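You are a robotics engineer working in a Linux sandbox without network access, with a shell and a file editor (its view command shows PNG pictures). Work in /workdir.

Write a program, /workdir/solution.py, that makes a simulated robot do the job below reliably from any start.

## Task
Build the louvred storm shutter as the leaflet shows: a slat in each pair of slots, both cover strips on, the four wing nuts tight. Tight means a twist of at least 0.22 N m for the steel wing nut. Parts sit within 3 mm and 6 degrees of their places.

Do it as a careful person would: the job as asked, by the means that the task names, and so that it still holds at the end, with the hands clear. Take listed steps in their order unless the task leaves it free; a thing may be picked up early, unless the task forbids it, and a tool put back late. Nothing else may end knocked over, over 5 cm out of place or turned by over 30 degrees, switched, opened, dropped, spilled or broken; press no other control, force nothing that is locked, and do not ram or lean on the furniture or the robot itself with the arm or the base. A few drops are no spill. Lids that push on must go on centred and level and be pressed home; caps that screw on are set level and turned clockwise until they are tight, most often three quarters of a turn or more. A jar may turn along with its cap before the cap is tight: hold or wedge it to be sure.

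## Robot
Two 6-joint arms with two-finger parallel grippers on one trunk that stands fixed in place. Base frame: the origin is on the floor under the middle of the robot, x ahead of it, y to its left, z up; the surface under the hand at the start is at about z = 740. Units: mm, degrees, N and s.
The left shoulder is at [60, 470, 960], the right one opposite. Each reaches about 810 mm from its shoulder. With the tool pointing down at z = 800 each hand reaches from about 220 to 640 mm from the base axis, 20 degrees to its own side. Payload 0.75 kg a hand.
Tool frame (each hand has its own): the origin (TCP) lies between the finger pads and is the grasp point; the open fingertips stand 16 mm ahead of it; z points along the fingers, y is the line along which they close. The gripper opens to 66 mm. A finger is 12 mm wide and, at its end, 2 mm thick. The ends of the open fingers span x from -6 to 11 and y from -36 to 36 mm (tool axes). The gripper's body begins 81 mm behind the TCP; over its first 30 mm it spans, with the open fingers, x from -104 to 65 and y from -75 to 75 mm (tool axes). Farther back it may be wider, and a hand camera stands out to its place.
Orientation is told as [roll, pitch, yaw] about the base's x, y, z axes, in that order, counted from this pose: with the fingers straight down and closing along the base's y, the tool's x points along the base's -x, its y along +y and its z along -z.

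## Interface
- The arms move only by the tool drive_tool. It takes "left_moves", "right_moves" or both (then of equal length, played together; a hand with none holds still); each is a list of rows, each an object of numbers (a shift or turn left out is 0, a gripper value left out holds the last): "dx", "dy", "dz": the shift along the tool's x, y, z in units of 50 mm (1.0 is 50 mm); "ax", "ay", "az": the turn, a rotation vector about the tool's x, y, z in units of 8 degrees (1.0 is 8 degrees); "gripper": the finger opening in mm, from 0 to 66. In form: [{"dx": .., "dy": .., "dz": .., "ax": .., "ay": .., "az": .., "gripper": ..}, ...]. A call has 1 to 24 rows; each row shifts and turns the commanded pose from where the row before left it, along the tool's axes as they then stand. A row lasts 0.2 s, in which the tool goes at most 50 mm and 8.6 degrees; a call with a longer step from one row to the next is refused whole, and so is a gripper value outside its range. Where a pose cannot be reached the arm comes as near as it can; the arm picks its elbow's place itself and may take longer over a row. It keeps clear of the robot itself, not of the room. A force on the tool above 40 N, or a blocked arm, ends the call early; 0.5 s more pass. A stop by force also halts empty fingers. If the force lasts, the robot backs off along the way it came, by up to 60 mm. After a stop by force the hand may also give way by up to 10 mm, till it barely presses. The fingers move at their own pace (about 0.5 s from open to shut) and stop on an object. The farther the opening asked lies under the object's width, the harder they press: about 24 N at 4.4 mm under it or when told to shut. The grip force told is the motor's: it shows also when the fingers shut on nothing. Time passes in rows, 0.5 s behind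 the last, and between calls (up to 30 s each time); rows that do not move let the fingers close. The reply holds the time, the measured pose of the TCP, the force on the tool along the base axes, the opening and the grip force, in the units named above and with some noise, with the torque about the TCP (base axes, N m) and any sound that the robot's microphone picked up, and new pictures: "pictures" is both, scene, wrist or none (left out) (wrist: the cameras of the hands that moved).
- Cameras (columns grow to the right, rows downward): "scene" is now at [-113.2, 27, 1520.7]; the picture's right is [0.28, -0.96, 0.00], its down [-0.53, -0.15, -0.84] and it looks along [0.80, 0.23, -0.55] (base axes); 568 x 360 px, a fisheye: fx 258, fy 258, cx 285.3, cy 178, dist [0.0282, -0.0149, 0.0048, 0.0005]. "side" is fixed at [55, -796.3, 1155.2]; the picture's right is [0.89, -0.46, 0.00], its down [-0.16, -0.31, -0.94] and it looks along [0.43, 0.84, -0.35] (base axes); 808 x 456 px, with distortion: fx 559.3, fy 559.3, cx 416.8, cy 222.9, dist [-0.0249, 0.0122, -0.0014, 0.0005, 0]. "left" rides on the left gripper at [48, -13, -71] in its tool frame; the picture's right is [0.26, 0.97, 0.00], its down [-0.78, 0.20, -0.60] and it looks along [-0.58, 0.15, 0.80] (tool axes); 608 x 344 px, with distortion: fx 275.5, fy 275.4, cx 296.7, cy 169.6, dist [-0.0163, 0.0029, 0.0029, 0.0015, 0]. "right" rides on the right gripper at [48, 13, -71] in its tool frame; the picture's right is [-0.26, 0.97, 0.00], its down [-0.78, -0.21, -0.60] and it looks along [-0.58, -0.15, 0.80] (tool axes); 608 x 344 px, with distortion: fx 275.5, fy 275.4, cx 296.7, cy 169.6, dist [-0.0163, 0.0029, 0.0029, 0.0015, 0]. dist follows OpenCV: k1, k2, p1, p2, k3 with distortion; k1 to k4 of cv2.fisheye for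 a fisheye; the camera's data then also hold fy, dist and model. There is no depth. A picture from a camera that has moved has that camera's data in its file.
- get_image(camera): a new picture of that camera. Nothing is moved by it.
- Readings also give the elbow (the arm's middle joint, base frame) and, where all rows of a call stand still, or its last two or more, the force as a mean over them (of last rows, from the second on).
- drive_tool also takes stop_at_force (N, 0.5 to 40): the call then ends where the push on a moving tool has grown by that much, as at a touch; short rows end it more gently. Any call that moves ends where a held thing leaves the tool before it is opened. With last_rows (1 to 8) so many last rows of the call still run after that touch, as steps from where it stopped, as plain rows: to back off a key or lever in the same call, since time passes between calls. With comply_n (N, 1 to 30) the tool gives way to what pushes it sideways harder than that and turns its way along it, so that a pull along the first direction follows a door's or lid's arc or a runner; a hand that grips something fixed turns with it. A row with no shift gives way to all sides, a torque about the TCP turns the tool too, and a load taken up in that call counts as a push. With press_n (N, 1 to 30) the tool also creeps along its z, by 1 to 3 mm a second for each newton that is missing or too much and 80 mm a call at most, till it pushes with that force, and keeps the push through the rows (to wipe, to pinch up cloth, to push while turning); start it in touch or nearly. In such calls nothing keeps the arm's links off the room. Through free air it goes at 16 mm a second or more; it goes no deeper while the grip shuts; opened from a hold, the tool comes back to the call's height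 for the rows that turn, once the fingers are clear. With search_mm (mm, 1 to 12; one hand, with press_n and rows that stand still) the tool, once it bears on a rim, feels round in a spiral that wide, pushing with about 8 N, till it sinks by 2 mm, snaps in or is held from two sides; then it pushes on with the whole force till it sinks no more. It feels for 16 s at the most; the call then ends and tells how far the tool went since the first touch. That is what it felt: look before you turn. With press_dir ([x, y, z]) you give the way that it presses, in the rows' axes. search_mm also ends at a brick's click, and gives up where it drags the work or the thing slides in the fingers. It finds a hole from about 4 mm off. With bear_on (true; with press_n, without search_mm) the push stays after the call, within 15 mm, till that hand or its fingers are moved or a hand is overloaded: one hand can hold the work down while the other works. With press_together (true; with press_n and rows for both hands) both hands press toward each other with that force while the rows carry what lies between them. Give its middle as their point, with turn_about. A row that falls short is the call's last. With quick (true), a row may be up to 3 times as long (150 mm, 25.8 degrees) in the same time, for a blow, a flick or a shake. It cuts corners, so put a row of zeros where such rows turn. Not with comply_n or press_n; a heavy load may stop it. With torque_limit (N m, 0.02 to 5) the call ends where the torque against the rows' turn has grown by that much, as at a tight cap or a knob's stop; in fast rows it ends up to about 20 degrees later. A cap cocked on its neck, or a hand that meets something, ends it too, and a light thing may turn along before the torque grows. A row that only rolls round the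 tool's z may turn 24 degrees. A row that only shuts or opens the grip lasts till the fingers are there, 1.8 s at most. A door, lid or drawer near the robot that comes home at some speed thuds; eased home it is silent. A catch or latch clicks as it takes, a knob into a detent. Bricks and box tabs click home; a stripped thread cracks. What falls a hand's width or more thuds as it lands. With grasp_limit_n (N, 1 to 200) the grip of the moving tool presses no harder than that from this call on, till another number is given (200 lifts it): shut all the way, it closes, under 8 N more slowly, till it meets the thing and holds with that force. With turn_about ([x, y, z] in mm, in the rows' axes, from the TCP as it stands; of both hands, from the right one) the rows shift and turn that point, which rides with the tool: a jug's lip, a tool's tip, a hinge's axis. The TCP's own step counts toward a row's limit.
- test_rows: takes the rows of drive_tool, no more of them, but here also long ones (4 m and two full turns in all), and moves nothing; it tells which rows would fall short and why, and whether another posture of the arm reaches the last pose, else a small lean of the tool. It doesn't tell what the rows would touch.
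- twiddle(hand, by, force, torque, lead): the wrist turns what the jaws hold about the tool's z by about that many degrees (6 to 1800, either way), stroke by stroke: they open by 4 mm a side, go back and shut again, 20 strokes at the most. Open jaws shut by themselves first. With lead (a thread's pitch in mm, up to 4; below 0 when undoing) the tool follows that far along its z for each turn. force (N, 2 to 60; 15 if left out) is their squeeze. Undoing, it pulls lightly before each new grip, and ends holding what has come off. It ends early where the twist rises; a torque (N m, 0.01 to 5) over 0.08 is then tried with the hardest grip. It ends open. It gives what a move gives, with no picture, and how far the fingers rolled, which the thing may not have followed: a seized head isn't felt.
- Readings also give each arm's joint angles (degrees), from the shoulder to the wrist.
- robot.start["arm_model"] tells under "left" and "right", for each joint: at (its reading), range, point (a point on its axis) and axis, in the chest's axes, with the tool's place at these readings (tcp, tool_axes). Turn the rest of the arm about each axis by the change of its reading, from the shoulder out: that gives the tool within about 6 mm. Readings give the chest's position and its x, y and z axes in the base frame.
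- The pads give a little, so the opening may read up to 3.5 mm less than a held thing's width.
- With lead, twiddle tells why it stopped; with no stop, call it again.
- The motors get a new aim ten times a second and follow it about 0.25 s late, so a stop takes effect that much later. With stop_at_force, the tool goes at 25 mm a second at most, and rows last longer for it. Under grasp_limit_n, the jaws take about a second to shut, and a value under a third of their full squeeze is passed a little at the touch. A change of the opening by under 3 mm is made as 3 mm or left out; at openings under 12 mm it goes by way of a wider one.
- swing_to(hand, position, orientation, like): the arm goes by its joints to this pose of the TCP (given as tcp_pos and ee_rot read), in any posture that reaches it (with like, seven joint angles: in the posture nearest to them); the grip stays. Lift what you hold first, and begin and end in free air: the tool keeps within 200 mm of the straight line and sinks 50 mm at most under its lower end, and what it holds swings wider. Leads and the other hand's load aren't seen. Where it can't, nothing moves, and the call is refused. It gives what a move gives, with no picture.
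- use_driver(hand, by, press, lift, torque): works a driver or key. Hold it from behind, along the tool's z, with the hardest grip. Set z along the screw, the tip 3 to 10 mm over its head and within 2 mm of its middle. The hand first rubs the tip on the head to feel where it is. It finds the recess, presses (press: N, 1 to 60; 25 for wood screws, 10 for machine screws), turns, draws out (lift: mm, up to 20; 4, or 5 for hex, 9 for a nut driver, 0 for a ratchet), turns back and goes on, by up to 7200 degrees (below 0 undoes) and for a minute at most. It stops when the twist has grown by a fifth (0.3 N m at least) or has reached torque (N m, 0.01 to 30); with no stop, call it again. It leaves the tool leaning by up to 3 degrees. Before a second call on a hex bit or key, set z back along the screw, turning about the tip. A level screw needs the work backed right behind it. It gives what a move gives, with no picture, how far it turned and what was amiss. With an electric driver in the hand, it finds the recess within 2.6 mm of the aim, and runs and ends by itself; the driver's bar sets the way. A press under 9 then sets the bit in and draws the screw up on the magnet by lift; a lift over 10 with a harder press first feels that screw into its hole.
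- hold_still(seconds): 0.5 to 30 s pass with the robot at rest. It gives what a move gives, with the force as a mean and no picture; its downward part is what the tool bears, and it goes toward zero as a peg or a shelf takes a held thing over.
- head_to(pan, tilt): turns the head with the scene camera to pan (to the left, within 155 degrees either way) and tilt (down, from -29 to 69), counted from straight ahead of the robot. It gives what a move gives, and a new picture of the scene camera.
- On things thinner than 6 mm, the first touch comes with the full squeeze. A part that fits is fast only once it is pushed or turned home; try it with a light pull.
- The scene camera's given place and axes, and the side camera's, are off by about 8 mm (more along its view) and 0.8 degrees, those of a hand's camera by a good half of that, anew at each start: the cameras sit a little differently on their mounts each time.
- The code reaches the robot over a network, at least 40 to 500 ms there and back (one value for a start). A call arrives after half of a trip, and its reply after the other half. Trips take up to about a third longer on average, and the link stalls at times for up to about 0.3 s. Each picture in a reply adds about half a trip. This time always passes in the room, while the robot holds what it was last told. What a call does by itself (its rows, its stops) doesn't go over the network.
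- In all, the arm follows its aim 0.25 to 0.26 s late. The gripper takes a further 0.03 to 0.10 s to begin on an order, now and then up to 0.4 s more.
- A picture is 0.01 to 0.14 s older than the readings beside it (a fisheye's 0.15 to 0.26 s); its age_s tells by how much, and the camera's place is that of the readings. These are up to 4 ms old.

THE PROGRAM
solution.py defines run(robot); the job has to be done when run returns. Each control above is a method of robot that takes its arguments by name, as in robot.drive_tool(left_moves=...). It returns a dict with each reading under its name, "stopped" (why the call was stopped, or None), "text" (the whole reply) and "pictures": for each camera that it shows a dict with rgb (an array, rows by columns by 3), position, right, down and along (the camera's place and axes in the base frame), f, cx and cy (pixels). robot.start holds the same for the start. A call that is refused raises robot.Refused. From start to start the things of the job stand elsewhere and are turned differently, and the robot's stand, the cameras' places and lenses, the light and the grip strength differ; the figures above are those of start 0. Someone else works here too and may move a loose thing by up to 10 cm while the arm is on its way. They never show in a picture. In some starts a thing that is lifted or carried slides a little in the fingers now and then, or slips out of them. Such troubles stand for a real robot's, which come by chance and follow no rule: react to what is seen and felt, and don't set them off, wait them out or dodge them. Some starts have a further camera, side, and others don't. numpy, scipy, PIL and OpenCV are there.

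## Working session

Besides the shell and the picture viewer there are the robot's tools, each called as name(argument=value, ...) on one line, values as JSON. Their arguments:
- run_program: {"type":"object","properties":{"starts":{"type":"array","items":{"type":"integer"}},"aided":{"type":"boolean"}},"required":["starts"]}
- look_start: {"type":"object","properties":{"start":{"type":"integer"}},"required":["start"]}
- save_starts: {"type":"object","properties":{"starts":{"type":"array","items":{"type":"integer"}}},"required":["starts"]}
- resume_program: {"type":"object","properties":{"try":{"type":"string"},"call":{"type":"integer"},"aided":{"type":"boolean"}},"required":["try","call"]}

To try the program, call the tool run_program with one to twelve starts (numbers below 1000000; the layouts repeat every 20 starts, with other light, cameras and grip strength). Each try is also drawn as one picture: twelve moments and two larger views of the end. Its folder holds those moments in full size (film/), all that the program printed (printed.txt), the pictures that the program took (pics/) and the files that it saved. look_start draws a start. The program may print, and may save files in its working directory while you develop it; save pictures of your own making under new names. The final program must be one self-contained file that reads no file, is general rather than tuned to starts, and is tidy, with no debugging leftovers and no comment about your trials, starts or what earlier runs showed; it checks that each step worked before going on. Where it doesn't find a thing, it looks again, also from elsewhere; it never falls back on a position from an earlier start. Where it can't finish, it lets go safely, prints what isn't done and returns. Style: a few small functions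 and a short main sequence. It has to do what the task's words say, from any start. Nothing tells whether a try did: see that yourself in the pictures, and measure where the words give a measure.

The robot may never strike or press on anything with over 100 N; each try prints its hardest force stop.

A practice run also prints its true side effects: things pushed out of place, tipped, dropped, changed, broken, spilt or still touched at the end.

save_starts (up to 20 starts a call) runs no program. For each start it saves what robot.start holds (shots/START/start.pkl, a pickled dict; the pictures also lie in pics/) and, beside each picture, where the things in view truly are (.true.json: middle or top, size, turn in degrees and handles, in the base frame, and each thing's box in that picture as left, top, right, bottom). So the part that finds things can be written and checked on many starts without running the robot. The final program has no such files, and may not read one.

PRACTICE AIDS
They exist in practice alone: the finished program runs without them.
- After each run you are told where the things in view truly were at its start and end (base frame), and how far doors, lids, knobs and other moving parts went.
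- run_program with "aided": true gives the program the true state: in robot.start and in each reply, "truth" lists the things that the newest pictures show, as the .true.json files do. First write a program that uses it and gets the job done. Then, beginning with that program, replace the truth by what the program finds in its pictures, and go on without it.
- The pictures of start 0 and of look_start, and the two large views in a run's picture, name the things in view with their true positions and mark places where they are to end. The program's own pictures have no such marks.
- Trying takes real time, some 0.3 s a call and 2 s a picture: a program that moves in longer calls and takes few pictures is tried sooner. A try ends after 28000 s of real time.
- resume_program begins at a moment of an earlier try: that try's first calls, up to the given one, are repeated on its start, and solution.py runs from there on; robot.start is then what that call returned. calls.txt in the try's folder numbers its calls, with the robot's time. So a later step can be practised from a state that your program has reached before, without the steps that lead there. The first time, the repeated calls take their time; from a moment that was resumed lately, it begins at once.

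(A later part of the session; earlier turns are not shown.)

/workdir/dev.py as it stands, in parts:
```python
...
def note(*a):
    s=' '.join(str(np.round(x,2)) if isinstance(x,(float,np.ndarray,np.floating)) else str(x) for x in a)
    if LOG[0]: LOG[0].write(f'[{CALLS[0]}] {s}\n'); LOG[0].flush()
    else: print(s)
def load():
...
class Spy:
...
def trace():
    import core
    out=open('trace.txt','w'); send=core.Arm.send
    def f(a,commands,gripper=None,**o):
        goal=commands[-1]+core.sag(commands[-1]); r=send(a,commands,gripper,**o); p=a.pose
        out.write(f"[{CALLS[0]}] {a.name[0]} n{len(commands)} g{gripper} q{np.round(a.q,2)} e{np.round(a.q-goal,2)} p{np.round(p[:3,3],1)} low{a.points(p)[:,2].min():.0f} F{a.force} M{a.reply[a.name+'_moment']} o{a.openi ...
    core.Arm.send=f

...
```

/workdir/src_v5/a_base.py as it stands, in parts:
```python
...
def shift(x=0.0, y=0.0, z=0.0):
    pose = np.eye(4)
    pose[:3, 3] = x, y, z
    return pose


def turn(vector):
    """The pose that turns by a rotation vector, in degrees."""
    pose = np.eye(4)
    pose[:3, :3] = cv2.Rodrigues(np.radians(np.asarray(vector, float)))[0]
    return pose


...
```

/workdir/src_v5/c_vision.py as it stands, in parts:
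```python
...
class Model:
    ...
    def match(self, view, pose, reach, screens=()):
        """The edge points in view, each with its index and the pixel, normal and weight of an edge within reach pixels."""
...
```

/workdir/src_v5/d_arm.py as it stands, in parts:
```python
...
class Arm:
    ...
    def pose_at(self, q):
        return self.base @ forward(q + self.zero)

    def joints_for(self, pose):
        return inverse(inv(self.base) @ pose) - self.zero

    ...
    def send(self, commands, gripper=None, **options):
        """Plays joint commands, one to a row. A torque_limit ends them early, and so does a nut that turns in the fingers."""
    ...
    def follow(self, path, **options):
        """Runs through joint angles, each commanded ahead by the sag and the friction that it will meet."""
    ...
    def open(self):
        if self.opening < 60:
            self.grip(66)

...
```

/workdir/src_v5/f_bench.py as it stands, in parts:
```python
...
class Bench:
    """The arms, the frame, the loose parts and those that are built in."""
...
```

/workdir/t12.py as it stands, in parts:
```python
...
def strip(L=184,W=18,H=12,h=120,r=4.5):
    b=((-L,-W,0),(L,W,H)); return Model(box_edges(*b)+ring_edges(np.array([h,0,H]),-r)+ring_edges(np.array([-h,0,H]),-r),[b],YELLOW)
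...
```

```bash
cd /workdir; for x in "035_start53 608" "035_start54 1209" "035_start57 486" "035_start57 855" "034_start20 752" "034_start20 921" "034_start34 1352" "034_start34 1468" "024_start0 280" "024_start5 1034"; do set -- $x; echo "=== $1 $2"; grep -B3 "^\[$2\] DROP" runs/$1/log.txt | cut -c1-170; python - <<E
import re
for l in open('runs/$1/trace.txt'):
    n=int(l[1:l.index(']')])
    if $2-6<=n<=$2: print('    ',re.sub(r' q\[.*?\] e\[.*?\]','',l.strip())[:130])
E
done
```

```text
=== 035_start53 608
[605] grip slat left [ 0.3   0.28 -0.54 -0.36  0.13  0.1 ] 5.9 22.2 [ 1.7 -0.5  8.3]
[606] meet [ -31.   22.  109. -110.   64. -127.] [ 41.  36.  90. 114.  63. -55.] [0. 0. 7. 0. 0. 0.]
[608] STOP drive_tool stopped in row 5 (left hand): the held thing left the tool; the commanded pose is now the measured one
[608] DROP slat left [-88.39 350.66 165.68]
     [602] l n2 g17 p[-79.2 429. 114.7] low99 F[-0.1 -1.8 -0.7] M[0.04, -0.02, 0.02] o16.8
     [603] l n4 gNone p[-79.6 430.4 81.1] low65 F[0.5 0. 0.5] M[0.0, 0.05, 0.04] o16.8
     [604] l n7 gNone p[-79.9 430.7 55.5] low39 F[ 0.2 -0.4 1.1] M[0.03, 0.03, 0.01] o16.8
     [605] l n2 g0 p[-79.6 430.4 55.3] low39 F[ 1.7 -0.5 8.3] M[0.02, 0.15, 0.03] o5.9
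     [606] l n5 gNone p[-80.2 430.8 77.7] low30 F[-0.3 0.3 -2.7] M[0.0, -0.02, 0.03] o5.9
     [607] l n5 gNone p[-81.3 431.3 146.7] low99 F[-0.9 0. -2.3] M[0.02, -0.02, 0.02] o5.9
=== 035_start54 1209
[1203] down [ 1.55 -1.   -3.03 -0.02 -0.12 -0.17] [ 0.4 -0.4  1.6]
[1206] grip cover strip left [-0.26 -0.3  -0.72  0.01 -0.03 -0.1 ] 35.1 25.8 [1.1 0.5 1.8]
[1209] STOP drive_tool stopped in row 4 (left hand): the held thing left the tool; the commanded pose is now the measured one
[1209] DROP cover strip left [ 81.07  56.36 123.35]
     [1203] l n7 gNone p[-52.4 65.8 62.3] low49 F[ 0.4 -0.4 1.6] M[0.01, 0.04, -0.03] o48.1
     [1204] l n1 gNone p[-52.3 65.6 60.5] low47 F[0. 0.5 0.7] M[0.03, 0.01, 0.0] o48.1
     [1205] l n1 gNone p[-53.1 65.6 59.3] low46 F[1.1 0.1 0.8] M[0.0, 0.01, 0.03] o48.1
     [1206] l n2 g0 p[-53.6 65.3 59.1] low46 F[1.1 0.5 1.8] M[0.15, 0.06, -0.05] o35.1
     [1207] l n5 gNone p[-54.9 65.8 81.3] low65 F[ 0.3 -1. -2.5] M[0.09, -0.03, 0.0] o35.1
     [1208] l n3 gNone p[-56.4 66.6 114.7] low98 F[-0.3 0.3 -1.2] M[0.02, -0.05, 0.02] o35.1
=== 035_start57 486
[483] down [-0.35  0.29 -2.63 -0.19 -0.14 -0.06] [0.6 0.4 1.3]
[485] grip slat left [ 0.56 -0.17 -0.65 -0.11  0.07  0.14] 5.9 26.0 [-0.9  0.2  1.1]
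[486] STOP drive_tool stopped in row 4 (left hand): the held thing left the tool; the commanded pose is now the measured one
[486] DROP slat left [  4.32 366.42  80.08]
     [481] l n2 g17 p[ 3.1 364.9 114.4] low98 F[-0.8 -0.3 1.1] M[0.0, 0.0, -0.04] o16.7
     [482] l n4 gNone p[ 5.2 366.2 82.6] low67 F[-0.3 -0.2 0.8] M[0.0, 0.01, 0.0] o16.7
     [483] l n7 gNone p[ 5.3 366.5 57.6] low42 F[0.6 0.4 1.3] M[-0.02, 0.0, 0.0] o16.7
     [484] l n1 gNone p[ 4.3 366.6 55.6] low40 F[-1.7 -0.1 0.6] M[-0.04, -0.02, 0.03] o16.7
     [485] l n2 g0 p[ 4.7 366.5 55.5] low40 F[-0.9 0.2 1.1] M[0.04, 0.07, 0.05] o5.9
=== 035_start57 855
[852] grip cover strip right [ 0.24 -0.22  0.01 -0.04  0.07 -0.22] 35.2 25.8 [-0.3 -0.5  1.5]
[855] STOP drive_tool stopped in row 6 (right hand): the held thing left the tool; the commanded pose is now the measured one
[855] SOUND None thud
[855] DROP cover strip right [  31.69 -267.42  121.18]
     [849] r n7 gNone p[ 15.6 -264.8 22.1] low6 F[-0.5 -0.5 0.7] M[-0.05, 0.02, 0.03] o48.0
     [850] r n1 gNone p[ 15.3 -264.5 21. ] low5 F[-1.7 -0.4 0.5] M[0.0, -0.01, -0.01] o48.0
     [851] r n1 gNone p[ 14.9 -265.2 18.5] low2 F[-1.5 -1.2 1. ] M[0.03, -0.02, 0.0] o48.0
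     [852] r n2 g0 p[ 15.8 -264.8 18.4] low2 F[-0.3 -0.5 1.5] M[-0.05, 0.19, 0.07] o35.2
     [853] r n5 gNone p[ 15.5 -265.7 41.6] low22 F[ 0.8 0.6 -2.3] M[0.02, -0.02, 0.0] o35.2
     [854] r n2 gNone p[ 32. -267.2 39.8] low21 F[-2.4 -2. -0.9] M[0.06, -0.04, 0.01] o35.2
=== 034_start20 752
[750] grip cover strip right [-0.24  0.02  0.28  0.07  0.04  0.07] 35.0 31.7 [-0.3  0.5  3.6]
[752] STOP drive_tool stopped in row 6 (right hand): the held thing left the tool; the commanded pose is now the measured one
[752] SOUND None thud
[752] DROP cover strip right [ -22.42 -251.88  117.31]
     [746] r n4 gNone p[ -20.5 -251.7 42.8] low29 F[-0.3 -1.1 1.2] M[-0.02, 0.05, -0.01] o47.8
     [747] r n7 gNone p[ -21. -252.2 19.5] low5 F[-1.4 -2.3 2. ] M[0.0, 0.01, -0.02] o47.8
     [748] r n1 gNone p[ -20.6 -251.4 18. ] low4 F[-2. -0.8 1.5] M[0.0, 0.02, -0.01] o47.8
     [749] r n1 gNone p[ -21.7 -252. 16.4] low2 F[ 0. -0.6 0.3] M[-0.01, -0.03, 0.04] o47.8
     [750] r n2 g0 p[ -21.8 -252. 16.2] low2 F[-0.3 0.5 3.6] M[-0.09, 0.13, -0.15] o35.0
     [751] r n4 gNone p[ -22. -252.4 38.2] low22 F[ 2. 1.9 -3. ] M[0.01, 0.0, 0.02] o35.0
=== 034_start20 921
[917] down [-1.   -0.31 -0.44 -0.11 -0.2  -0.52] [-1.3 -1.2  1.7]
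[919] grip cover strip right [ 0.51 -0.1   0.28  0.17 -0.02  0.07] 35.0 32.2 [-0.1  0.   0.3]
[921] STOP drive_tool stopped in row 4 (right hand): the held thing left the tool; the commanded pose is now the measured one
[921] DROP cover strip right [ -36.74 -320.06   85.66]
     [915] r n2 g48 p[ -36.4 -319.6 78.3] low62 F[0.4 0.3 0.5] M[-0.02, 0.03, 0.01] o48.0
     [916] r n4 gNone p[ -36.1 -319.4 44.8] low29 F[0.1 0.1 0.1] M[-0.04, 0.03, 0.01] o48.0
     [917] r n7 gNone p[ -37.8 -320.2 18.7] low3 F[-1.3 -1.2 1.7] M[0.02, 0.03, 0.03] o48.0
     [918] r n1 gNone p[ -36.2 -320.4 18.3] low2 F[-0.1 -0.4 0.7] M[-0.07, 0.01, 0.0] o48.0
     [919] r n2 g0 p[ -35.7 -320.6 18.4] low2 F[-0.1 0. 0.3] M[-0.02, 0.03, -0.01] o35.0
     [920] r n5 gNone p[ -36.4 -320.3 39.5] low20 F[ 0.9 0.4 -2.1] M[0.0, 0.02, 0.0] o35.0
=== 034_start34 1352
[1346] down [ 1.6  -1.08  0.46 -0.04  0.28 -0.67] [-2.3 -1.4  1.3]
[1350] grip wing nut right [ 0.62 -0.1  -0.02 -0.12  0.07 -0.33] 2.4 31.0 [-1.2 -1.1 -0.2]
[1352] STOP drive_tool stopped in row 5 (right hand): the held thing left the tool; the commanded pose is now the measured one
[1352] DROP wing nut right [ -60.29 -470.99   99.82]
     [1346] r n6 gNone p[ -57.1 -470.1 19.7] low2 F[-2.3 -1.4 1.3] M[0.02, 0.04, 0.01] o13.3
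     [1347] r n1 gNone p[ -55.5 -470.3 21.2] low3 F[-1.8 -1.1 0.7] M[0.02, -0.02, 0.02] o13.3
     [1348] r n1 gNone p[ -55.7 -470.1 20.5] low2 F[ 0.6 0.8 -0.8] M[-0.03, 0.0, -0.03] o13.3
     [1349] r n1 gNone p[ -56.5 -471.1 20.6] low2 F[-1.4 -0.1 0.5] M[0.0, 0.04, -0.03] o13.3
     [1350] r n2 g0 p[ -55.9 -471.6 20.8] low3 F[-1.2 -1.1 -0.2] M[0.05, -0.03, 0.0] o2.4
     [1351] r n4 gNone p[ -57.5 -470.6 42.8] low22 F[ 2.9 0.9 -1.5] M[-0.06, -0.01, 0.02] o2.4
=== 034_start34 1468
[1458] down [-0.5  -0.36  0.77  0.05  0.36 -0.25] [ 1.1  0.8 -0.2]
[1465] grip wing nut right [ 1.02 -0.61  0.71  0.32  0.49  0.1 ] 2.4 31.0 [ 0.9  1.6 -0.1]
[1468] STOP drive_tool stopped in row 3 (right hand): the held thing left the tool; the commanded pose is now the measured one
[1468] DROP wing nut right [-22.35 -64.63 187.59]
     [1462] r n1 gNone p[-128. -48.6 75.2] low57 F[-0.7 -1.9 0.2] M[0.04, 0.03, 0.02] o13.9
     [1463] r n1 gNone p[-127.9 -48.7 75.4] low57 F[-0.6 -2.1 -0.3] M[0.06, 0.05, 0.03] o13.9
     [1464] r n1 gNone p[-128.2 -47.9 75.4] low57 F[ 1.2 1.1 -0.3] M[-0.04, 0.0, -0.01] o13.9
     [1465] r n2 g0 p[-127.5 -48. 76.1] low58 F[ 0.9 1.6 -0.1] M[0.01, 0.03, 0.02] o2.4
     [1466] r n4 gNone p[-128.4 -48.4 99.4] low79 F[ 0.3 -0.6 -1.4] M[0.02, -0.01, -0.02] o2.4
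     [1467] r n2 gNone p[-129. -48.7 119.1] low99 F[-0.3 0.8 -1.5] M[0.01, -0.05, -0.02] o2.4
=== 024_start0 280
[278] grip slat left [ 0.06  0.72 -0.06 -0.05  0.07  0.03] 6.0 24.0 [2.3 1.6 0.6]
[279] meet [-44.  16. 100. -73.  36.  34.] [ 34.  46.  91. 120.  96. -92.] [40.  0.  8.  0. 10.  0.]
[280] STOP drive_tool stopped in row 5 (left hand): the held thing left the tool; the commanded pose is now the measured one
[280] DROP slat left [ 12.77 330.93 144.14]
     [274] l n2 g17 p[ 12.5 331.2 114.5] low99 F[-0.8 0.7 0.7] M[0.0, 0.01, -0.03] o16.6
     [275] l n4 gNone p[ 12.5 331. 80.4] low64 F[ 1.5 -0.5 1.2] M[0.0, 0.03, 0.03] o16.6
     [276] l n7 gNone p[ 11.6 331.1 55.3] low39 F[-0.3 -0.1 1.3] M[0.01, 0.03, -0.03] o16.6
     [277] l n1 gNone p[ 11.7 330.9 55.1] low39 F[-1.1 0.2 0.2] M[-0.05, 0.03, -0.02] o16.6
     [278] l n2 g0 p[ 13.6 330.4 54.8] low39 F[2.3 1.6 0.6] M[0.05, 0.01, 0.0] o6.0
     [279] l n5 gNone p[ 13.2 331. 77.1] low30 F[ 0.1 -0.3 -1.4] M[0.04, -0.04, -0.02] o6.0
=== 024_start5 1034
[1025] down [-1.45 -1.64 -3.83  0.02 -0.18 -0.09] [-0.7  0.2  1.5]
[1032] grip wing nut right [ 1.2   0.72  0.02 -0.2   0.3   0.01] 2.6 25.9 [-0.3 -0.3  0.3]
[1034] STOP drive_tool stopped in row 5 (right hand): the held thing left the tool; the commanded pose is now the measured one
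[1034] DROP wing nut right [ -37.57 -409.47  117.54]
     [1028] r n1 gNone p[ -38.9 -408.5 26.8] low11 F[0.3 0. 1.1] M[-0.01, 0.01, 0.05] o14.5
     [1029] r n1 gNone p[ -40.9 -408.6 25.9] low10 F[ 1.1 0.2 -0.3] M[0.03, 0.02, 0.02] o14.5
     [1030] r n1 gNone p[ -41.7 -408.9 25.9] low10 F[ 0.1 -0.6 -1.6] M[0.02, 0.02, 0.03] o14.5
     [1031] r n1 gNone p[ -41.3 -408.9 26. ] low10 F[ 0.4 -0.6 -1.3] M[0.01, 0.02, 0.03] o14.5
     [1032] r n2 g0 p[ -40.9 -408.9 26.3] low10 F[-0.3 -0.3 0.3] M[0.02, -0.01, 0.0] o2.6
     [1033] r n5 gNone p[ -39.1 -409. 51.3] low25 F[-0.2 0.6 -2.3] M[0.0, -0.03, -0.01] o2.6
```

```bash
cd /workdir; for r in 024_start0 024_start5 034_start34 035_start53 035_start54 022_start18; do echo $r; ls runs/$r/film | tr '\n' ' '; echo; ls runs/$r/pics | wc -l; done; cat mont.py; grep -A12 "DROP" runs/034_start34/log.txt | cut -c1-160 | grep -v "^\[.*\] frame"
```

```text
024_start0
00_0s.png 01_20s.png 02_60s.png 03_84s.png 04_121s.png 05_175s.png 06_217s.png 07_309s.png 08_385s.png 09_477s.png 10_657s.png 11_717s.png 
194
024_start5
00_0s.png 01_70s.png 02_138s.png 03_280s.png 04_540s.png 05_830s.png 06_1024s.png 07_1413s.png 08_1936s.png 09_2512s.png 10_2788s.png 11_3147s.png 
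348
034_start34
00_0s.png 01_93s.png 02_190s.png 03_473s.png 04_730s.png 05_1114s.png 06_1549s.png 07_2228s.png 08_2603s.png 09_3198s.png 10_3732s.png 11_4481s.png 
834
035_start53
00_0s.png 01_41s.png 02_92s.png 03_187s.png 04_297s.png 05_456s.png 06_629s.png 07_790s.png 08_977s.png 09_1347s.png 10_1680s.png 11_1988s.png 
514
035_start54
00_0s.png 01_69s.png 02_126s.png 03_259s.png 04_522s.png 05_715s.png 06_987s.png 07_1216s.png 08_1666s.png 09_2278s.png 10_2525s.png 11_2927s.png 
646
022_start18
00_0s.png 01_21s.png 02_46s.png 03_72s.png 04_101s.png 05_129s.png 06_159s.png 07_198s.png 08_256s.png 09_317s.png 10_392s.png 11_468s.png 
144
import sys,cv2,numpy as np,os
def mont(files,out,cols=3,scale=1.0,label=True):
    ims=[]
    for f in files:
        im=cv2.imread(f) if isinstance(f,str) else f
        if scale!=1: im=cv2.resize(im,None,fx=scale,fy=scale,interpolation=cv2.INTER_CUBIC if scale>1 else cv2.INTER_AREA)
        im=np.ascontiguousarray(im)
        if label and isinstance(f,str): cv2.putText(im,os.path.basename(f)[:-4],(4,14),0,0.5,(0,0,255),1)
        ims.append(im)
    H=max(i.shape[0] for i in ims);W=max(i.shape[1] for i in ims)
    rows=(len(ims)+cols-1)//cols
    M=np.zeros((rows*H,cols*W,3),np.uint8)
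    for k,i in enumerate(ims): M[k//cols*H:k//cols*H+i.shape[0],k%cols*W:k%cols*W+i.shape[1]]=i
    cv2.imwrite(out,M)
if __name__=='__main__':
    mont(sys.argv[4:],sys.argv[1],int(sys.argv[2]),float(sys.argv[3]))
[1352] DROP wing nut right [ -60.29 -470.99   99.82]
[1352] FAILED fit_nut (108, -120) the wing nut has slipped out of the fingers
[1352] checkpoint presurvey3 1352
[1417] found [0, 0, 2]
[1417] checkpoint survey3 1417
[1421] last look wing nut [-0.68  0.16 -0.   -0.    0.    1.1 ] 73 0.88 0.92 grip [-17.   0.   3.   0.   0.  -0.] 0.45
[1425] down [ 0.33 -0.76 -0.36  0.11  0.27  0.01] [-1.6 -0.2  0.9]
[1432] grip wing nut right [ 0.7  -0.09 -0.01 -0.07 -0.04  0.12] 2.4 30.8 [-1.7 -0.5  0.3]
[1444] hold wing nut right True [-0.1  -0.82  0.1  -0.08  0.11  0.23] 68 0.73 0.8 other 68 0.73 68 0.77
[1449] laid [-1.15 -1.64 -0.2  -0.19  0.45 -0.15] [-2.2 -2.9  3. ]
[1455] last look wing nut [-0.94  0.92 -0.    0.   -0.   -0.89] 68 0.89 0.94 grip [-15.08   0.     5.1    0.   -28.    -0.  ] 2.76
[1458] down [-0.5  -0.36  0.77  0.05  0.36 -0.25] [ 1.1  0.8 -0.2]
[1465] grip wing nut right [ 1.02 -0.61  0.71  0.32  0.49  0.1 ] 2.4 31.0 [ 0.9  1.6 -0.1]
--
[1468] DROP wing nut right [-22.35 -64.63 187.59]
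[1468] FAILED fit_nut (108, -120) the wing nut has slipped out of the fingers
[1468] checkpoint presurvey4 1468
[1531] found [0, 0, 1]
[1531] checkpoint survey4 1531
[1531] FAILED fit_nut (108, -120) no wing nut is within reach
[1531] checkpoint presurvey5 1531
[1593] found [0, 0, 1]
[1593] checkpoint survey5 1593
[1593] FAILED fit_nut (108, -120) no wing nut is within reach
[1593] checkpoint presurvey6 1593
[1655] found [0, 0, 2]
[1655] checkpoint survey6 1655
```

```bash
cd /workdir; python mont.py v/a.png 2 1.0 runs/024_start0/film/11* runs/024_start5/film/11* runs/034_start34/film/11* runs/035_start53/film/11* runs/035_start54/film/11* runs/035_start46/film/11*; python -c "
import cv2;print(cv2.imread('v/a.png').shape)"
```

```text
(1200, 1280, 3)
```

View /workdir/v/a.png

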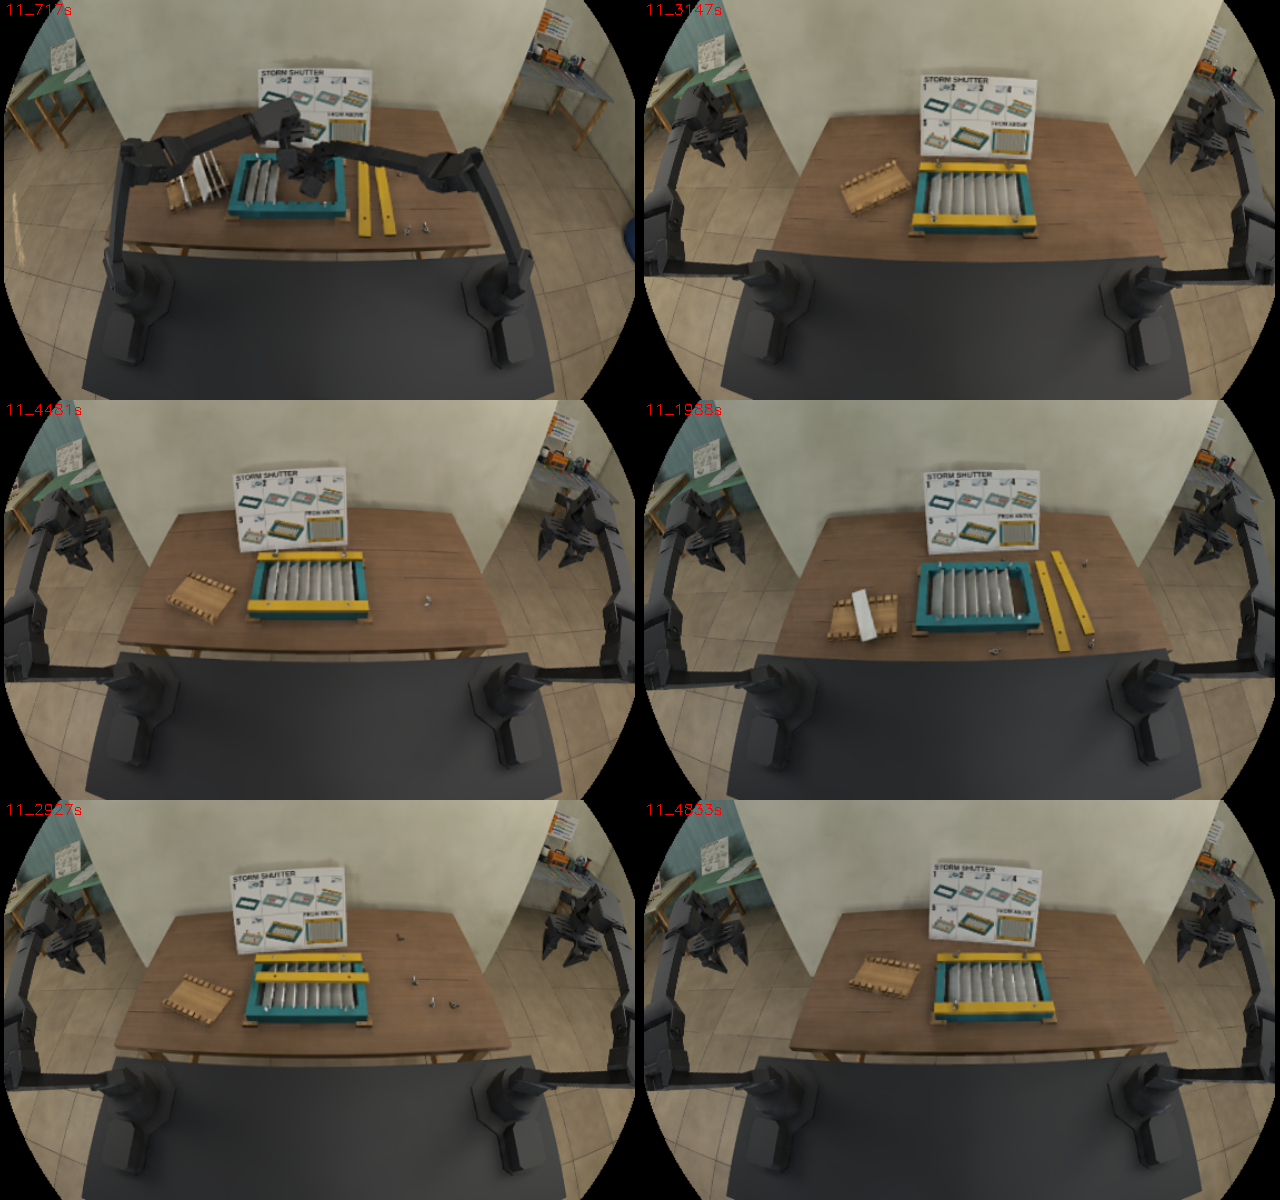

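```bash
cd /workdir; cat > tr.py <<'E'
import re,sys
run,a,b=sys.argv[1],int(sys.argv[2]),int(sys.argv[3]); out=[]
for l in open(f'runs/{run}/trace.txt'):
    n=int(l[1:l.index(']')])
    if a<=n<=b: out.append((n,0,re.sub(r' +',' ',l.strip() if len(sys.argv)>4 else re.sub(r' q\[.*?\] e\[.*?\]','',l.strip()))))
for l in open(f'runs/{run}/log.txt'):
    m=re.match(r'\[(\d+)\]',l)
    if m and a<=int(m[1])<=b: out.append((int(m[1]),1,'   '+re.sub(r' +',' ',l.strip())[:170]))
for o in sorted(out,key=lambda o:o[:2]): print(o[2])
E
grep -n "FAILED fit_nut" runs/035_start46/log.txt | head -3 | cut -c1-200; N=$(grep "FAILED fit_nut" runs/035_start46/log.txt | head -1 | sed 's/\[\([0-9]*\)\].*/\1/'); python tr.py 035_start46 $((N-10)) $N q; echo; python tr.py 035_start59 2004 2017
```

```text
324:[1380] FAILED fit_nut (108, -120) the right arm is stopped: stopped in row 12 (right hand): the arm was blocked; the commanded pose is now the measured one
372:[1581] FAILED fit_nut (-108, 120) the left arm is stopped: stopped in row 5 (left hand): the force on the tool passed its limit at 42 N (the readings are from after the stop); the commanded pose i
382:[1662] FAILED fit_nut (-108, 120) the wing nut does not show on its stud
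[1370] r n2 g54 q[ 23.37 62.62 32.5 2.99 84.82 141.46] e[-0.18 1.37 -1.53 -0.1 0.5 0.25] p[ 109. -123.2 77.3] low61 F[ 2.7 0.2 -1.8] M[0.05, -0.02, 0.0] o53.4
[1372] r n36 gNone q[ 23.84 62.65 32.17 3.26 84.99 -134.2 ] e[ 0.05 1.45 -1.96 0.16 0.72 0.6 ] p[ 107.2 -117.7 78.7] low63 F[ 3.5 1.2 -0.3] M[0.03, 0.04, -0.04] o53.4
[1373] r n1 gNone q[ 23.86 62.65 32.21 3.19 84.88 -134.17] e[ 0.03 1.5 -1.93 0.26 0.62 0.62] p[ 107.4 -117.6 78.5] low62 F[ 3. 2.6 -1.1] M[0.0, -0.04, -0.02] o53.4
[1374] r n1 gNone q[ 23.84 62.59 32.27 3.19 85.03 -134.38] e[-0.02 1.55 -1.97 0. 0.78 0.51] p[ 106.9 -118. 78.8] low63 F[ 0.6 -0.1 -1.4] M[0.02, 0.0, -0.05] o53.4
[1375] r n1 gNone q[ 23.86 62.5 32.12 3.19 85.27 -134.46] e[ 0.01 1.56 -2.22 0. 1.12 0.33] p[ 106.8 -117.9 80.5] low64 F[-0.6 0. -1. ] M[0.06, -0.01, -0.02] o53.4
[1376] r n1 gNone q[ 23.87 62.62 31.55 3.33 85.43 -134.44] e[ 0.01 1.78 -2.89 0.14 1.38 0.02] p[ 107.8 -116.8 82.2] low66 F[-1.5 -0.4 -0.8] M[-0.02, 0.01, 0.0] o53.4
[1377] r n2 g0 q[ 23.54 62.12 32.26 3.26 84.88 -134.49] e[-0.32 1.28 -2.18 0.07 0.82 -0.03] p[ 109.7 -120. 83.7] low68 F[ 1.1 -0.8 -0.7] M[-0.08, 0.03, 0.02] o2.5
[1378] r n35 gNone q[ 23.74 65.51 24.86 3.06 88.8 -46.64] e[ 0.2 4.26 -9.16 -0.03 4.48 -187.85] p[ 114.2 -116.3 87.2] low71 F[-3.9 -1.1 -0.3] M[0.05, -0.01, 0.02] o0.0
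   [1378] STOP drive_tool stopped in row 12 (right hand): the held thing left the tool; the commanded pose is now the measured one
   [1378] swing 22 False [-1.29 -4.98 -9.94 0.77 -0.58 0.07] 0.0 19.5 0.02 [-3.9 -1.1 -0.3]
[1379] r n2 g54 q[ 22.43 65.13 25.34 2.6 87.49 -46.65] e[-1.31 -0.37 0.48 -0.46 -1.33 -0.01] p[ 123.9 -128.8 88.9] low72 F[ 4.7 -1.6 1.1] M[0.03, -0.06, -0.04] o52.7
   [1380] STOP drive_tool stopped in row 12 (right hand): the arm was blocked; the commanded pose is now the measured one
   [1380] SHORT right e arm was blocked; the commanded pose is now the measured one
   [1380] FAILED fit_nut (108, -120) the right arm is stopped: stopped in row 12 (right hand): the arm was blocked; the commanded pose is now the measured one
   [1380] checkpoint presurvey1 1380

[2004] r n2 g0 p[ 109. -121.2 79.1] low62 F[-3. -3.4 4.3] M[0.03, 0.16, -0.21] o13.2
[2005] r n9 gNone p[ 107.1 -115. 85.7] low68 F[-3.5 -2.1 5.5] M[-0.08, 0.08, -0.04] o0.0
   [2005] STOP drive_tool stopped in row 7 (right hand): the held thing left the tool; the commanded pose is now the measured one
   [2005] swing 10 False [-6.27 6.02 -3.7 -0.2 -0.69 1.03] 0.0 25.4 -0.04 [-3.5 -2.1 5.5]
[2006] r n2 g54 p[ 105.8 -112.6 85.9] low68 F[2.1 2. 1. ] M[-0.02, 0.04, -0.03] o54.0
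[2007] r n6 gNone p[ 108. -123.4 76.2] low59 F[-5.6 -0.5 1.6] M[0.0, -0.04, -0.01] o54.0
[2008] r n1 gNone p[ 108.1 -122.9 75.9] low58 F[-0.4 -0.5 0.3] M[-0.01, -0.01, 0.05] o54.0
[2009] r n1 gNone p[ 107.8 -122.1 75.6] low58 F[1.5 0.3 0.2] M[0.03, 0.08, 0.08] o54.0
[2010] r n1 gNone p[ 106.6 -122.8 74.9] low57 F[-2.7 -1.2 0.9] M[0.02, -0.04, 0.0] o54.0
[2011] r n1 gNone p[ 107.3 -121.7 74.9] low58 F[-3.8 -1.3 1. ] M[0.01, 0.06, 0.07] o54.0
[2012] r n2 g0 p[ 108. -122.1 75.1] low58 F[-3.2 -1.5 2.1] M[0.03, 0.1, 0.11] o14.5
[2013] r n8 gNone p[ 104.2 -113. 82. ] low65 F[-3. -2.1 0.3] M[0.06, -0.03, -0.03] o0.0
   [2013] STOP drive_tool stopped in row 7 (right hand): the held thing left the tool; the commanded pose is now the measured one
   [2013] swing 12 False [-1.46 8.78 -3.36 0.63 -0.1 1.11] 0.0 25.7 -0.03 [-3. -2.1 0.3]
[2014] r n2 g54 p[ 88.6 -90.4 82. ] low64 F[-4. 1.9 -0.4] M[0.08, 0.01, 0.03] o53.0
[2015] r n7 gNone p[ 87.2 -101.7 79.9] low62 F[-31. -16.3 12.6] M[-0.38, 0.02, -0.97] o50.5
[2016] r n1 gNone p[ 87.2 -101.7 79.9] low62 F[-33.2 -15.7 13.4] M[-0.32, -0.03, -0.84] o50.2
   [2017] STOP drive_tool stopped in row 1 (right hand): the force on the tool passed its limit at 41 N (the readings are from after the stop); the commanded pose is now the
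   [2017] SHORT right m after the stop); the commanded pose is now the measured one
   [2017] FAILED fit_nut (108, -120) the right arm is stopped: stopped in row 1 (right hand): the force on the tool passed its limit at 41 N (the readings are from after the
   [2017] checkpoint presurvey1 2017
```

```bash
cd /workdir; python - <<'E'
import re,glob,numpy as np,collections
# statistics of the strokes by lean
S=collections.defaultdict(list)
for f in sorted(glob.glob('runs/035_*/log.txt')):
    for l in open(f):
        m=re.match(r'\[\d+\] arc \w+ (\d+) \[(.*)\]',l)
        if m: lean=round(np.degrees(np.arccos(min(1,-float(m[2].split()[2])))))
        m=re.match(r'\[\d+\] +swing (\d+) (\w+) \[(.*?)\] (\S+) (\S+) (\S+) \[(.*)\]',l)
        if m: S[lean].append((int(m[1]),m[2]=='True',*map(float,m[3].split()[:3]),float(m[4]),float(m[6]),*map(float,m[7].split())))
for k in sorted(S):
    v=np.array(S[k]); o=v[:,5]
    print('lean',k,'n',len(v),'stops',int(v[:,1].sum()),'open<1',(o<1).sum(),'1-10',((o>=1)&(o<10)).sum(),'10-16',((o>=10)&(o<16)).sum(),'16-28',((o>=16)&(o<28)).sum(),'>28',(o>=28).sum(),
      'off mean',v[v[:,1]==0,2:5].mean(0).round(1),'sd',v[v[:,1]==0,2:5].std(0).round(1),'Mz free',np.percentile(v[v[:,1]==0,6],[5,50,95]).round(2))
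E
```

```text
lean 0 n 251 stops 40 open<1 3 1-10 3 10-16 184 16-28 31 >28 30 off mean [-0.2 -0.2  0. ] sd [2.  1.6 1.7] Mz free [-0.02  0.06  0.13]
lean 11 n 37 stops 13 open<1 2 1-10 0 10-16 19 16-28 1 >28 15 off mean [-2.   0.3  0.2] sd [3.1 2.5 3.8] Mz free [-0.02  0.06  0.09]<stdin>:13: RuntimeWarning: Mean of empty slice.
numpy/_core/_methods.py:136: RuntimeWarning: invalid value encountered in divide
  ret = um.true_divide(
numpy/_core/_methods.py:222: RuntimeWarning: Degrees of freedom <= 0 for slice
  ret = _var(a, axis=axis, dtype=dtype, out=out, ddof=ddof,
numpy/_core/_methods.py:180: RuntimeWarning: invalid value encountered in divide
  arrmean = um.true_divide(arrmean, div, out=arrmean,
numpy/_core/_methods.py:211: RuntimeWarning: invalid value encountered in divide
  ret = um.true_divide(
Traceback (most recent call last):
  File "<stdin>", line 13, in <module>
IndexError: index -1 is out of bounds for axis 0 with size 0
```

```bash
cd /workdir; python tr.py 035_start46 1318 1372 q | cut -c1-175 | sed 's/M\[.*\]//' ; sed -n '1373,1378p' runs/035_start46/calls.txt | cut -c1-250
```

```text
[1318] r n4 gNone q[ 23.66 59.98 30.12 2.9 89.95 -134.61] e[ 0.11 -1.96 2.42 -0.37 -1.14 0.18] p[ 104.7 -122.1 117. ] low101 F[-5.3 -1.5 0.1]  o53.8
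[1319] r n1 gNone q[ 23.96 60.58 30.31 3.11 88.65 -134.56] e[-0.25 -1.34 0.92 -0.16 -0.47 -0.17] p[ 105.6 -117.5 109.8] low94 F[ 1.1 0. -0.2]  o53.8
[1320] r n1 gNone q[ 23.93 60.55 31.03 3.11 88.39 -134.52] e[ 0.37 -1.37 1.64 0. -1.03 0.04] p[ 104.3 -118.5 106.4] low90 F[-1.2 0.2 -0.2]  o53.8
[1321] r n6 gNone q[ 23.85 61.33 35.26 3.21 83.73 -134.57] e[-0.01 -1.48 1.12 0.12 -0.51 0.03] p[ 103. -119.8 76.2] low60 F[0.9 0.5 0.8]  o53.8
[1322] r n1 gNone q[ 23.84 61.62 34.42 3.34 84.14 -134.56] e[-0.01 -1.19 1.04 0.14 -0.41 0.01] p[ 103.9 -118.9 77.6] low61 F[-0.7 -0.7 0.2]  o53.8
[1323] r n2 g0 q[ 23.82 61.63 34.44 3.2 84.11 -134.57] e[-0.03 -1. 0.73 -0. -0.31 -0.01] p[ 104.3 -119.5 77.4] low61 F[-3.4 -1.3 0.2]  o16.6
[1325] r n35 gNone q[ 23.4 62.13 33.56 3.12 84.76 140.87] e[-0.14 0.88 -0.46 0.02 0.44 -0.34] p[ 106.1 -123.7 76.8] low61 F[ 2.8 1. -3.6]  o16.6
   [1325] swing 69 False [-0.95 -0.47 0.46 0.24 -0.22 -0.08] 16.6 24.5 0.06 [ 2.8 1. -3.6]
[1326] r n2 g54 q[ 23.38 62.06 33.4 3.12 84.97 141.35] e[-0.17 0.81 -0.63 0.02 0.66 0.14] p[ 106.3 -123.9 78.4] low62 F[-1. -0.4 -1.6]  o53.6
[1328] r n36 gNone q[ 23.96 62.11 33.18 2.98 84.79 -134.07] e[ 0.18 0.91 -0.95 -0.11 0.53 0.72] p[ 105.2 -118.2 79. ] low63 F[ 3.6 1.8 -1.3]  o53.6
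[1329] r n1 gNone q[ 23.87 62.2 32.98 2.98 84.93 -134.45] e[ 0.31 1.06 -1.16 -0. 0.68 0.34] p[ 105.7 -119. 79.2] low63 F[ 4.3 2.3 -0.7]  o53.6
[1330] r n1 gNone q[ 23.85 62.09 33.2 2.98 84.82 -134.48] e[-0.02 1.05 -1.04 -0. 0.66 -0.03] p[ 105.6 -119.3 79.1] low63 F[ 4.3 2.4 -1.6]  o53.6
[1331] r n1 gNone q[ 23.85 61.88 33.67 2.98 84.56 -134.4 ] e[-0. 0.73 -0.47 0. 0.3 0.08] p[ 105.3 -119.5 78.9] low63 F[ 3. 1.1 -0.1]  o53.6
[1332] r n1 gNone q[ 23.82 61.96 33.94 3.2 83.85 -134.47] e[-0.03 -0.86 0.27 0.21 -0.39 0.33] p[ 106.1 -118.6 76.6] low60 F[1.6 1.2 0.3]  o53.6
[1333] r n2 g0 q[ 23.79 61.8 34.3 3.13 83.72 -134.51] e[-0.06 -1.01 0.62 0.14 -0.26 0.29] p[ 105.8 -119.4 76.3] low60 F[3.4 1.2 5.5]  o34.0
[1335] r n35 gNone q[ 23.44 62.11 34.01 3.31 84.09 140.95] e[-0.1 0.86 -0.01 0.21 -0.23 -0.26] p[ 106.2 -122.5 74.7] low59 F[ 6.2 3.4 -1.4]  o33.8
   [1335] swing 69 False [ 0.21 -0.85 2.59 0.21 0.08 -0.01] 33.8 24.5 0.05 [ 6.2 3.4 -1.4]
[1336] r n2 g54 q[ 23.43 61.57 34.67 3.3 83.83 141.03] e[-0.11 0.32 0.65 0.2 -0.49 -0.18] p[ 105.9 -122.8 76.8] low61 F[ 5.4 2.4 -0.6]  o53.8
[1338] r n36 gNone q[ 23.95 62.38 33.17 3.2 84.75 -134.3 ] e[ 0.17 1.18 -0.97 0.1 0.49 0.49] p[ 104.5 -117.9 76.2] low60 F[ 5.6 2.8 -1.2]  o53.8
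[1339] r n2 g0 q[ 23.89 61.94 34.07 3.13 84.24 -134.59] e[ 0.11 0.74 -0.06 0.03 -0.02 0.21] p[ 104.2 -118.9 76.1] low60 F[0.2 0.8 0.1]  o16.1
[1341] r n35 gNone q[ 23.41 62.49 33.11 3.15 85.12 140.99] e[-0.14 1.24 -0.91 0.05 0.81 -0.23] p[ 105.7 -123.7 75.4] low59 F[-2.5 0.1 -1.9]  o15.9
   [1341] swing 69 False [-1.12 -0.84 1.87 0.45 -0.4 0.04] 15.9 24.4 0.06 [-2.5 0.1 -1.9]
[1342] r n2 g54 q[ 23.44 62.25 32.75 3.17 85.22 141.13] e[-0.11 1. -1.27 0.07 0.9 -0.09] p[ 107.1 -122.7 79.8] low64 F[ 1.2 0. -0.8]  o53.8
[1344] r n36 gNone q[ 23.83 62.14 33.6 3.2 84.41 -134.04] e[ 0.05 0.94 -0.54 0.1 0.15 0.75] p[ 105.1 -118.9 76.5] low60 F[ 3.8 1.3 -0.9]  o53.8
[1345] r n2 g0 q[ 23.83 62.05 33.23 3.13 84.97 -134.51] e[ 0.04 0.85 -0.9 0.03 0.7 0.28] p[ 105. -119.4 79.3] low63 F[ 3.1 1.6 -0.1]  o15.4
[1347] r n35 gNone q[ 23.45 62.23 33. 3.18 85.15 140.83] e[-0.09 0.98 -1.02 0.08 0.83 -0.38] p[ 106.4 -122.8 78.7] low63 F[ 0.2 -0.3 -6.1]  o15.4
   [1347] swing 69 False [-0. -0.55 -1.43 0.23 -0.13 -0.16] 15.4 24.7 0.1 [ 0.2 -0.3 -6.1]
[1348] r n2 g54 q[ 23.45 62.27 32.87 3.18 85.2 141.43] e[-0.09 1.03 -1.15 0.08 0.88 0.22] p[ 106.6 -122.7 78.9] low63 F[ 0.7 -0.3 0.1]  o54.3
[1350] r n36 gNone q[ 23.79 62.92 31.9 3.06 85.78 -134.41] e[ 0.01 1.72 -2.24 -0.04 1.52 0.38] p[ 105.5 -119.8 77.3] low61 F[-0.8 -0.8 -1.8]  o54.3
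[1351] r n2 g0 q[ 23.69 62.67 32.27 3.27 85.32 -134.54] e[-0.1 1.47 -1.87 0.17 1.05 0.25] p[ 106.4 -119.8 78. ] low62 F[4.4 1.8 0.5]  o15.4
[1353] r n35 gNone q[ 23.45 62.43 32.47 3.35 85.1 140.81] e[-0.1 1.18 -1.56 0.26 0.78 -0.4 ] p[ 107.8 -121.6 79.4] low63 F[3.9 2.3 0.7]  o14.0
   [1353] swing 69 False [ 1.64 0.26 -2.1 0.1 0.26 -0.16] 14.0 25.2 0.08 [3.9 2.3 0.7]
[1354] r n2 g54 q[ 23.47 62.51 32.3 3.32 85.54 141.16] e[-0.08 1.26 -1.72 0.22 1.22 -0.06] p[ 106.8 -121.9 79.5] low63 F[-1.5 -0.2 -0.9]  o54.1
[1356] r n36 gNone q[ 23.82 62.95 32.01 3.13 85.41 -134.1 ] e[ 0.04 1.75 -2.12 0.03 1.14 0.69] p[ 106. -119. 76.4] low60 F[ 1.4 0.4 -0.2]  o54.1
[1357] r n2 g0 q[ 23.81 62.96 31.92 3.06 85.57 -134.4 ] e[ 0.03 1.76 -2.21 -0.04 1.3 0.4 ] p[ 105.9 -119.4 76.7] low61 F[3.1 1.1 0.9]  o15.9
[1359] r n35 gNone q[ 23.39 63.1 31.79 3.26 85.54 140.99] e[-0.15 1.85 -2.24 0.16 1.22 -0.23] p[ 107.7 -122.6 76. ] low60 F[2.9 1.4 0.4]  o15.4
   [1359] swing 69 False [ 0.65 0.56 1.29 0.33 -0.11 0.06] 15.4 25.2 0.07 [2.9 1.4 0.4]
[1360] r n2 g54 q[ 23.42 63.17 31.59 3.19 85.74 141.13] e[-0.13 1.93 -2.44 0.1 1.42 -0.09] p[ 107.6 -122.6 76.3] low60 F[ 0.8 0.6 -1.2]  o54.5
[1362] r n36 gNone q[ 23.88 61.86 33.68 3.2 84.48 -134.28] e[ 0.1 0.66 -0.46 0.1 0.21 0.51] p[ 105. -118.4 78.9] low63 F[-1.8 -1.7 0. ]  o54.5
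[1363] r n1 gNone q[ 23.88 61.9 33.63 3.2 84.36 -134.39] e[-0. -0.91 -0.05 -0. -0.13 0.41] p[ 105.5 -118.2 78.8] low63 F[ 0.7 -0.3 1.1]  o54.5
[1364] r n1 gNone q[ 23.92 62.49 33.43 3.2 84.83 -134.54] e[ 0.04 -0.43 -0.71 0.01 0.46 0.25] p[ 103.2 -118.8 73.8] low58 F[-3.6 -1.7 -0.1]  o54.5
[1365] r n1 gNone q[ 23.88 62.71 32.76 3.27 85.35 -134.57] e[-0.05 1.57 -1.48 0.07 1.09 -0.03] p[ 103.6 -118.9 75. ] low59 F[ 0.1 -0.4 -1.2]  o54.5
[1366] r n1 gNone q[ 23.88 62.74 32.21 3.06 85.65 -134.53] e[ 0.01 1.7 -2.12 0.13 1.5 0.04] p[ 104.8 -119.1 77.5] low61 F[ 0.2 0.3 -0.4]  o54.5
[1367] r n2 g0 q[ 23.82 62.33 32.59 2.98 85.48 -134.59] e[-0.06 1.28 -1.75 0.07 1.33 -0.02] p[ 105.3 -119.9 79.9] low64 F[-3.6 -2.5 -1. ]  o13.8
[1369] r n35 gNone q[ 23.33 62.73 31.81 3.25 85.9 140.84] e[-0.22 1.49 -2.21 0.16 1.58 -0.38] p[ 107.6 -123.4 79.7] low64 F[-0.7 -1.2 0. ]  o13.3
   [1369] swing 69 False [-0.13 0.77 -2.42 0.33 -0.12 -0.02] 13.3 25.2 0.08 [-0.7 -1.2 0. ]
[1370] r n2 g54 q[ 23.37 62.62 32.5 2.99 84.82 141.46] e[-0.18 1.37 -1.53 -0.1 0.5 0.25] p[ 109. -123.2 77.3] low61 F[ 2.7 0.2 -1.8]  o53.4
[1372] r n36 gNone q[ 23.84 62.65 32.17 3.26 84.99 -134.2 ] e[ 0.05 1.45 -1.96 0.16 0.72 0.6 ] p[ 107.2 -117.7 78.7] low63 F[ 3.5 1.2 -0.3]  o53.4
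1373 2961.0 s drive_tool
1374 2962.2 s drive_tool
1375 2963.4 s drive_tool
1376 2964.6 s drive_tool
1377 2966.5 s drive_tool
1378 2970.2 s drive_tool
```

```bash
cd /workdir; cat > solution.py <<'E'
import sys,pickle,traceback; sys.path.insert(0,'/workdir')
import dev; from dev import note,sketch
c=dev.load(); from core import *
def run(robot):
    robot=dev.Spy(robot,0); b=Bench(robot); a=b.right
    a.follow([a.rest_posture],gripper=54)
    def show(t): note(t,'e',a.q-a.command-sag(a.command),'q',a.q,a.force)
    for q3 in (34,60):
        q=np.array([-25,40,q3,3,84,-134.])
        a.follow([q]); show('there')
        for i in range(3): a.send([a.command]); show('still')
        c0=a.command.copy()
        for i in range(8):
            a.send([c0+np.array([0,0,1.5,0,0,0])*(1-2*(i%2))]); show('elbow')
        for i in range(6):
            a.send([c0+np.array([0,1.5,0,0,0,0])*(1-2*(i%2))]); show('shoulder')
        a.send([c0]); show('back')
        arc=[a.joints_for(a.pose_at(q)@shift(3.5)@turn(y*Z)@shift(-3.5)) for y in range(0,277,8)]
        for i in range(4):
            a.follow(arc[1:],torque_limit=0.3); show('fwd'); a.follow(arc[::-1][1:]); show('ret')
    note(a.reply['text'])
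E
```

```text
(no output)
```

run_program(starts=[46])

```text
start 46: the program ran to its end; ended at 191 s after 71 calls; force stops 0; side effects: none; picture: runs/036_start46/film.png
truly, at the start (base frame, mm): white louvre slat middle [578.0, 367.0, 772.0], turned -105.0 degrees; white louvre slat middle [571.0, 341.0, 772.0], turned -105.0 degrees; white louvre slat middle [564.0, 315.0, 772.0], turned -105.0 degrees; white louvre slat middle [556.0, 289.0, 772.0], turned -105.0 degrees; white louvre slat middle [549.0, 263.0, 772.0], turned -105.0 degrees; white louvre slat middle [542.0, 237.0, 772.0], turned -105.0 degrees; white louvre slat middle [535.0, 211.0, 772.0], turned -105.0 degrees; white louvre slat middle [528.0, 185.0, 772.0], turned -105.0 degrees; yellow cover strip middle [611.0, -352.0, 746.0], turned -2.0 degrees; yellow cover strip middle [496.0, -417.0, 746.0], turned -2.0 degrees; steel wing nut middle [505.0, -615.0, 750.0], turned -119.0 degrees; steel wing nut middle [596.0, -595.0, 750.0], turned -130.0 degrees; steel wing nut middle [314.0, -195.0, 750.0], turned -140.0 degrees; steel wing nut middle [750.0, -461.0, 750.0], turned -81.0 degrees; teal shutter frame middle [490.0, -100.0, 772.0], turned -90.0 degrees; wooden slat holder middle [553.0, 276.0, 751.0], turned -105.0 degrees
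truly, at the end (base frame, mm): white louvre slat middle [578.0, 367.0, 772.0], turned -105.0 degrees; white louvre slat middle [571.0, 341.0, 772.0], turned -105.0 degrees; white louvre slat middle [564.0, 315.0, 772.0], turned -105.0 degrees; white louvre slat middle [556.0, 289.0, 772.0], turned -105.0 degrees; white louvre slat middle [549.0, 263.0, 772.0], turned -105.0 degrees; white louvre slat middle [542.0, 237.0, 772.0], turned -105.0 degrees; white louvre slat middle [535.0, 211.0, 772.0], turned -105.0 degrees; white louvre slat middle [528.0, 185.0, 772.0], turned -105.0 degrees; yellow cover strip middle [611.0, -352.0, 746.0], turned -2.0 degrees; yellow cover strip middle [496.0, -417.0, 746.0], turned -2.0 degrees; steel wing nut middle [505.0, -615.0, 750.0], turned -119.0 degrees; steel wing nut middle [596.0, -595.0, 750.0], turned -130.0 degrees; steel wing nut middle [314.0, -195.0, 750.0], turned -140.0 degrees; steel wing nut middle [750.0, -461.0, 750.0], turned -81.0 degrees; wooden slat holder middle [553.0, 276.0, 751.0], turned -105.0 degrees; teal shutter frame middle [490.0, -100.0, 772.0], turned -90.0 degrees
```

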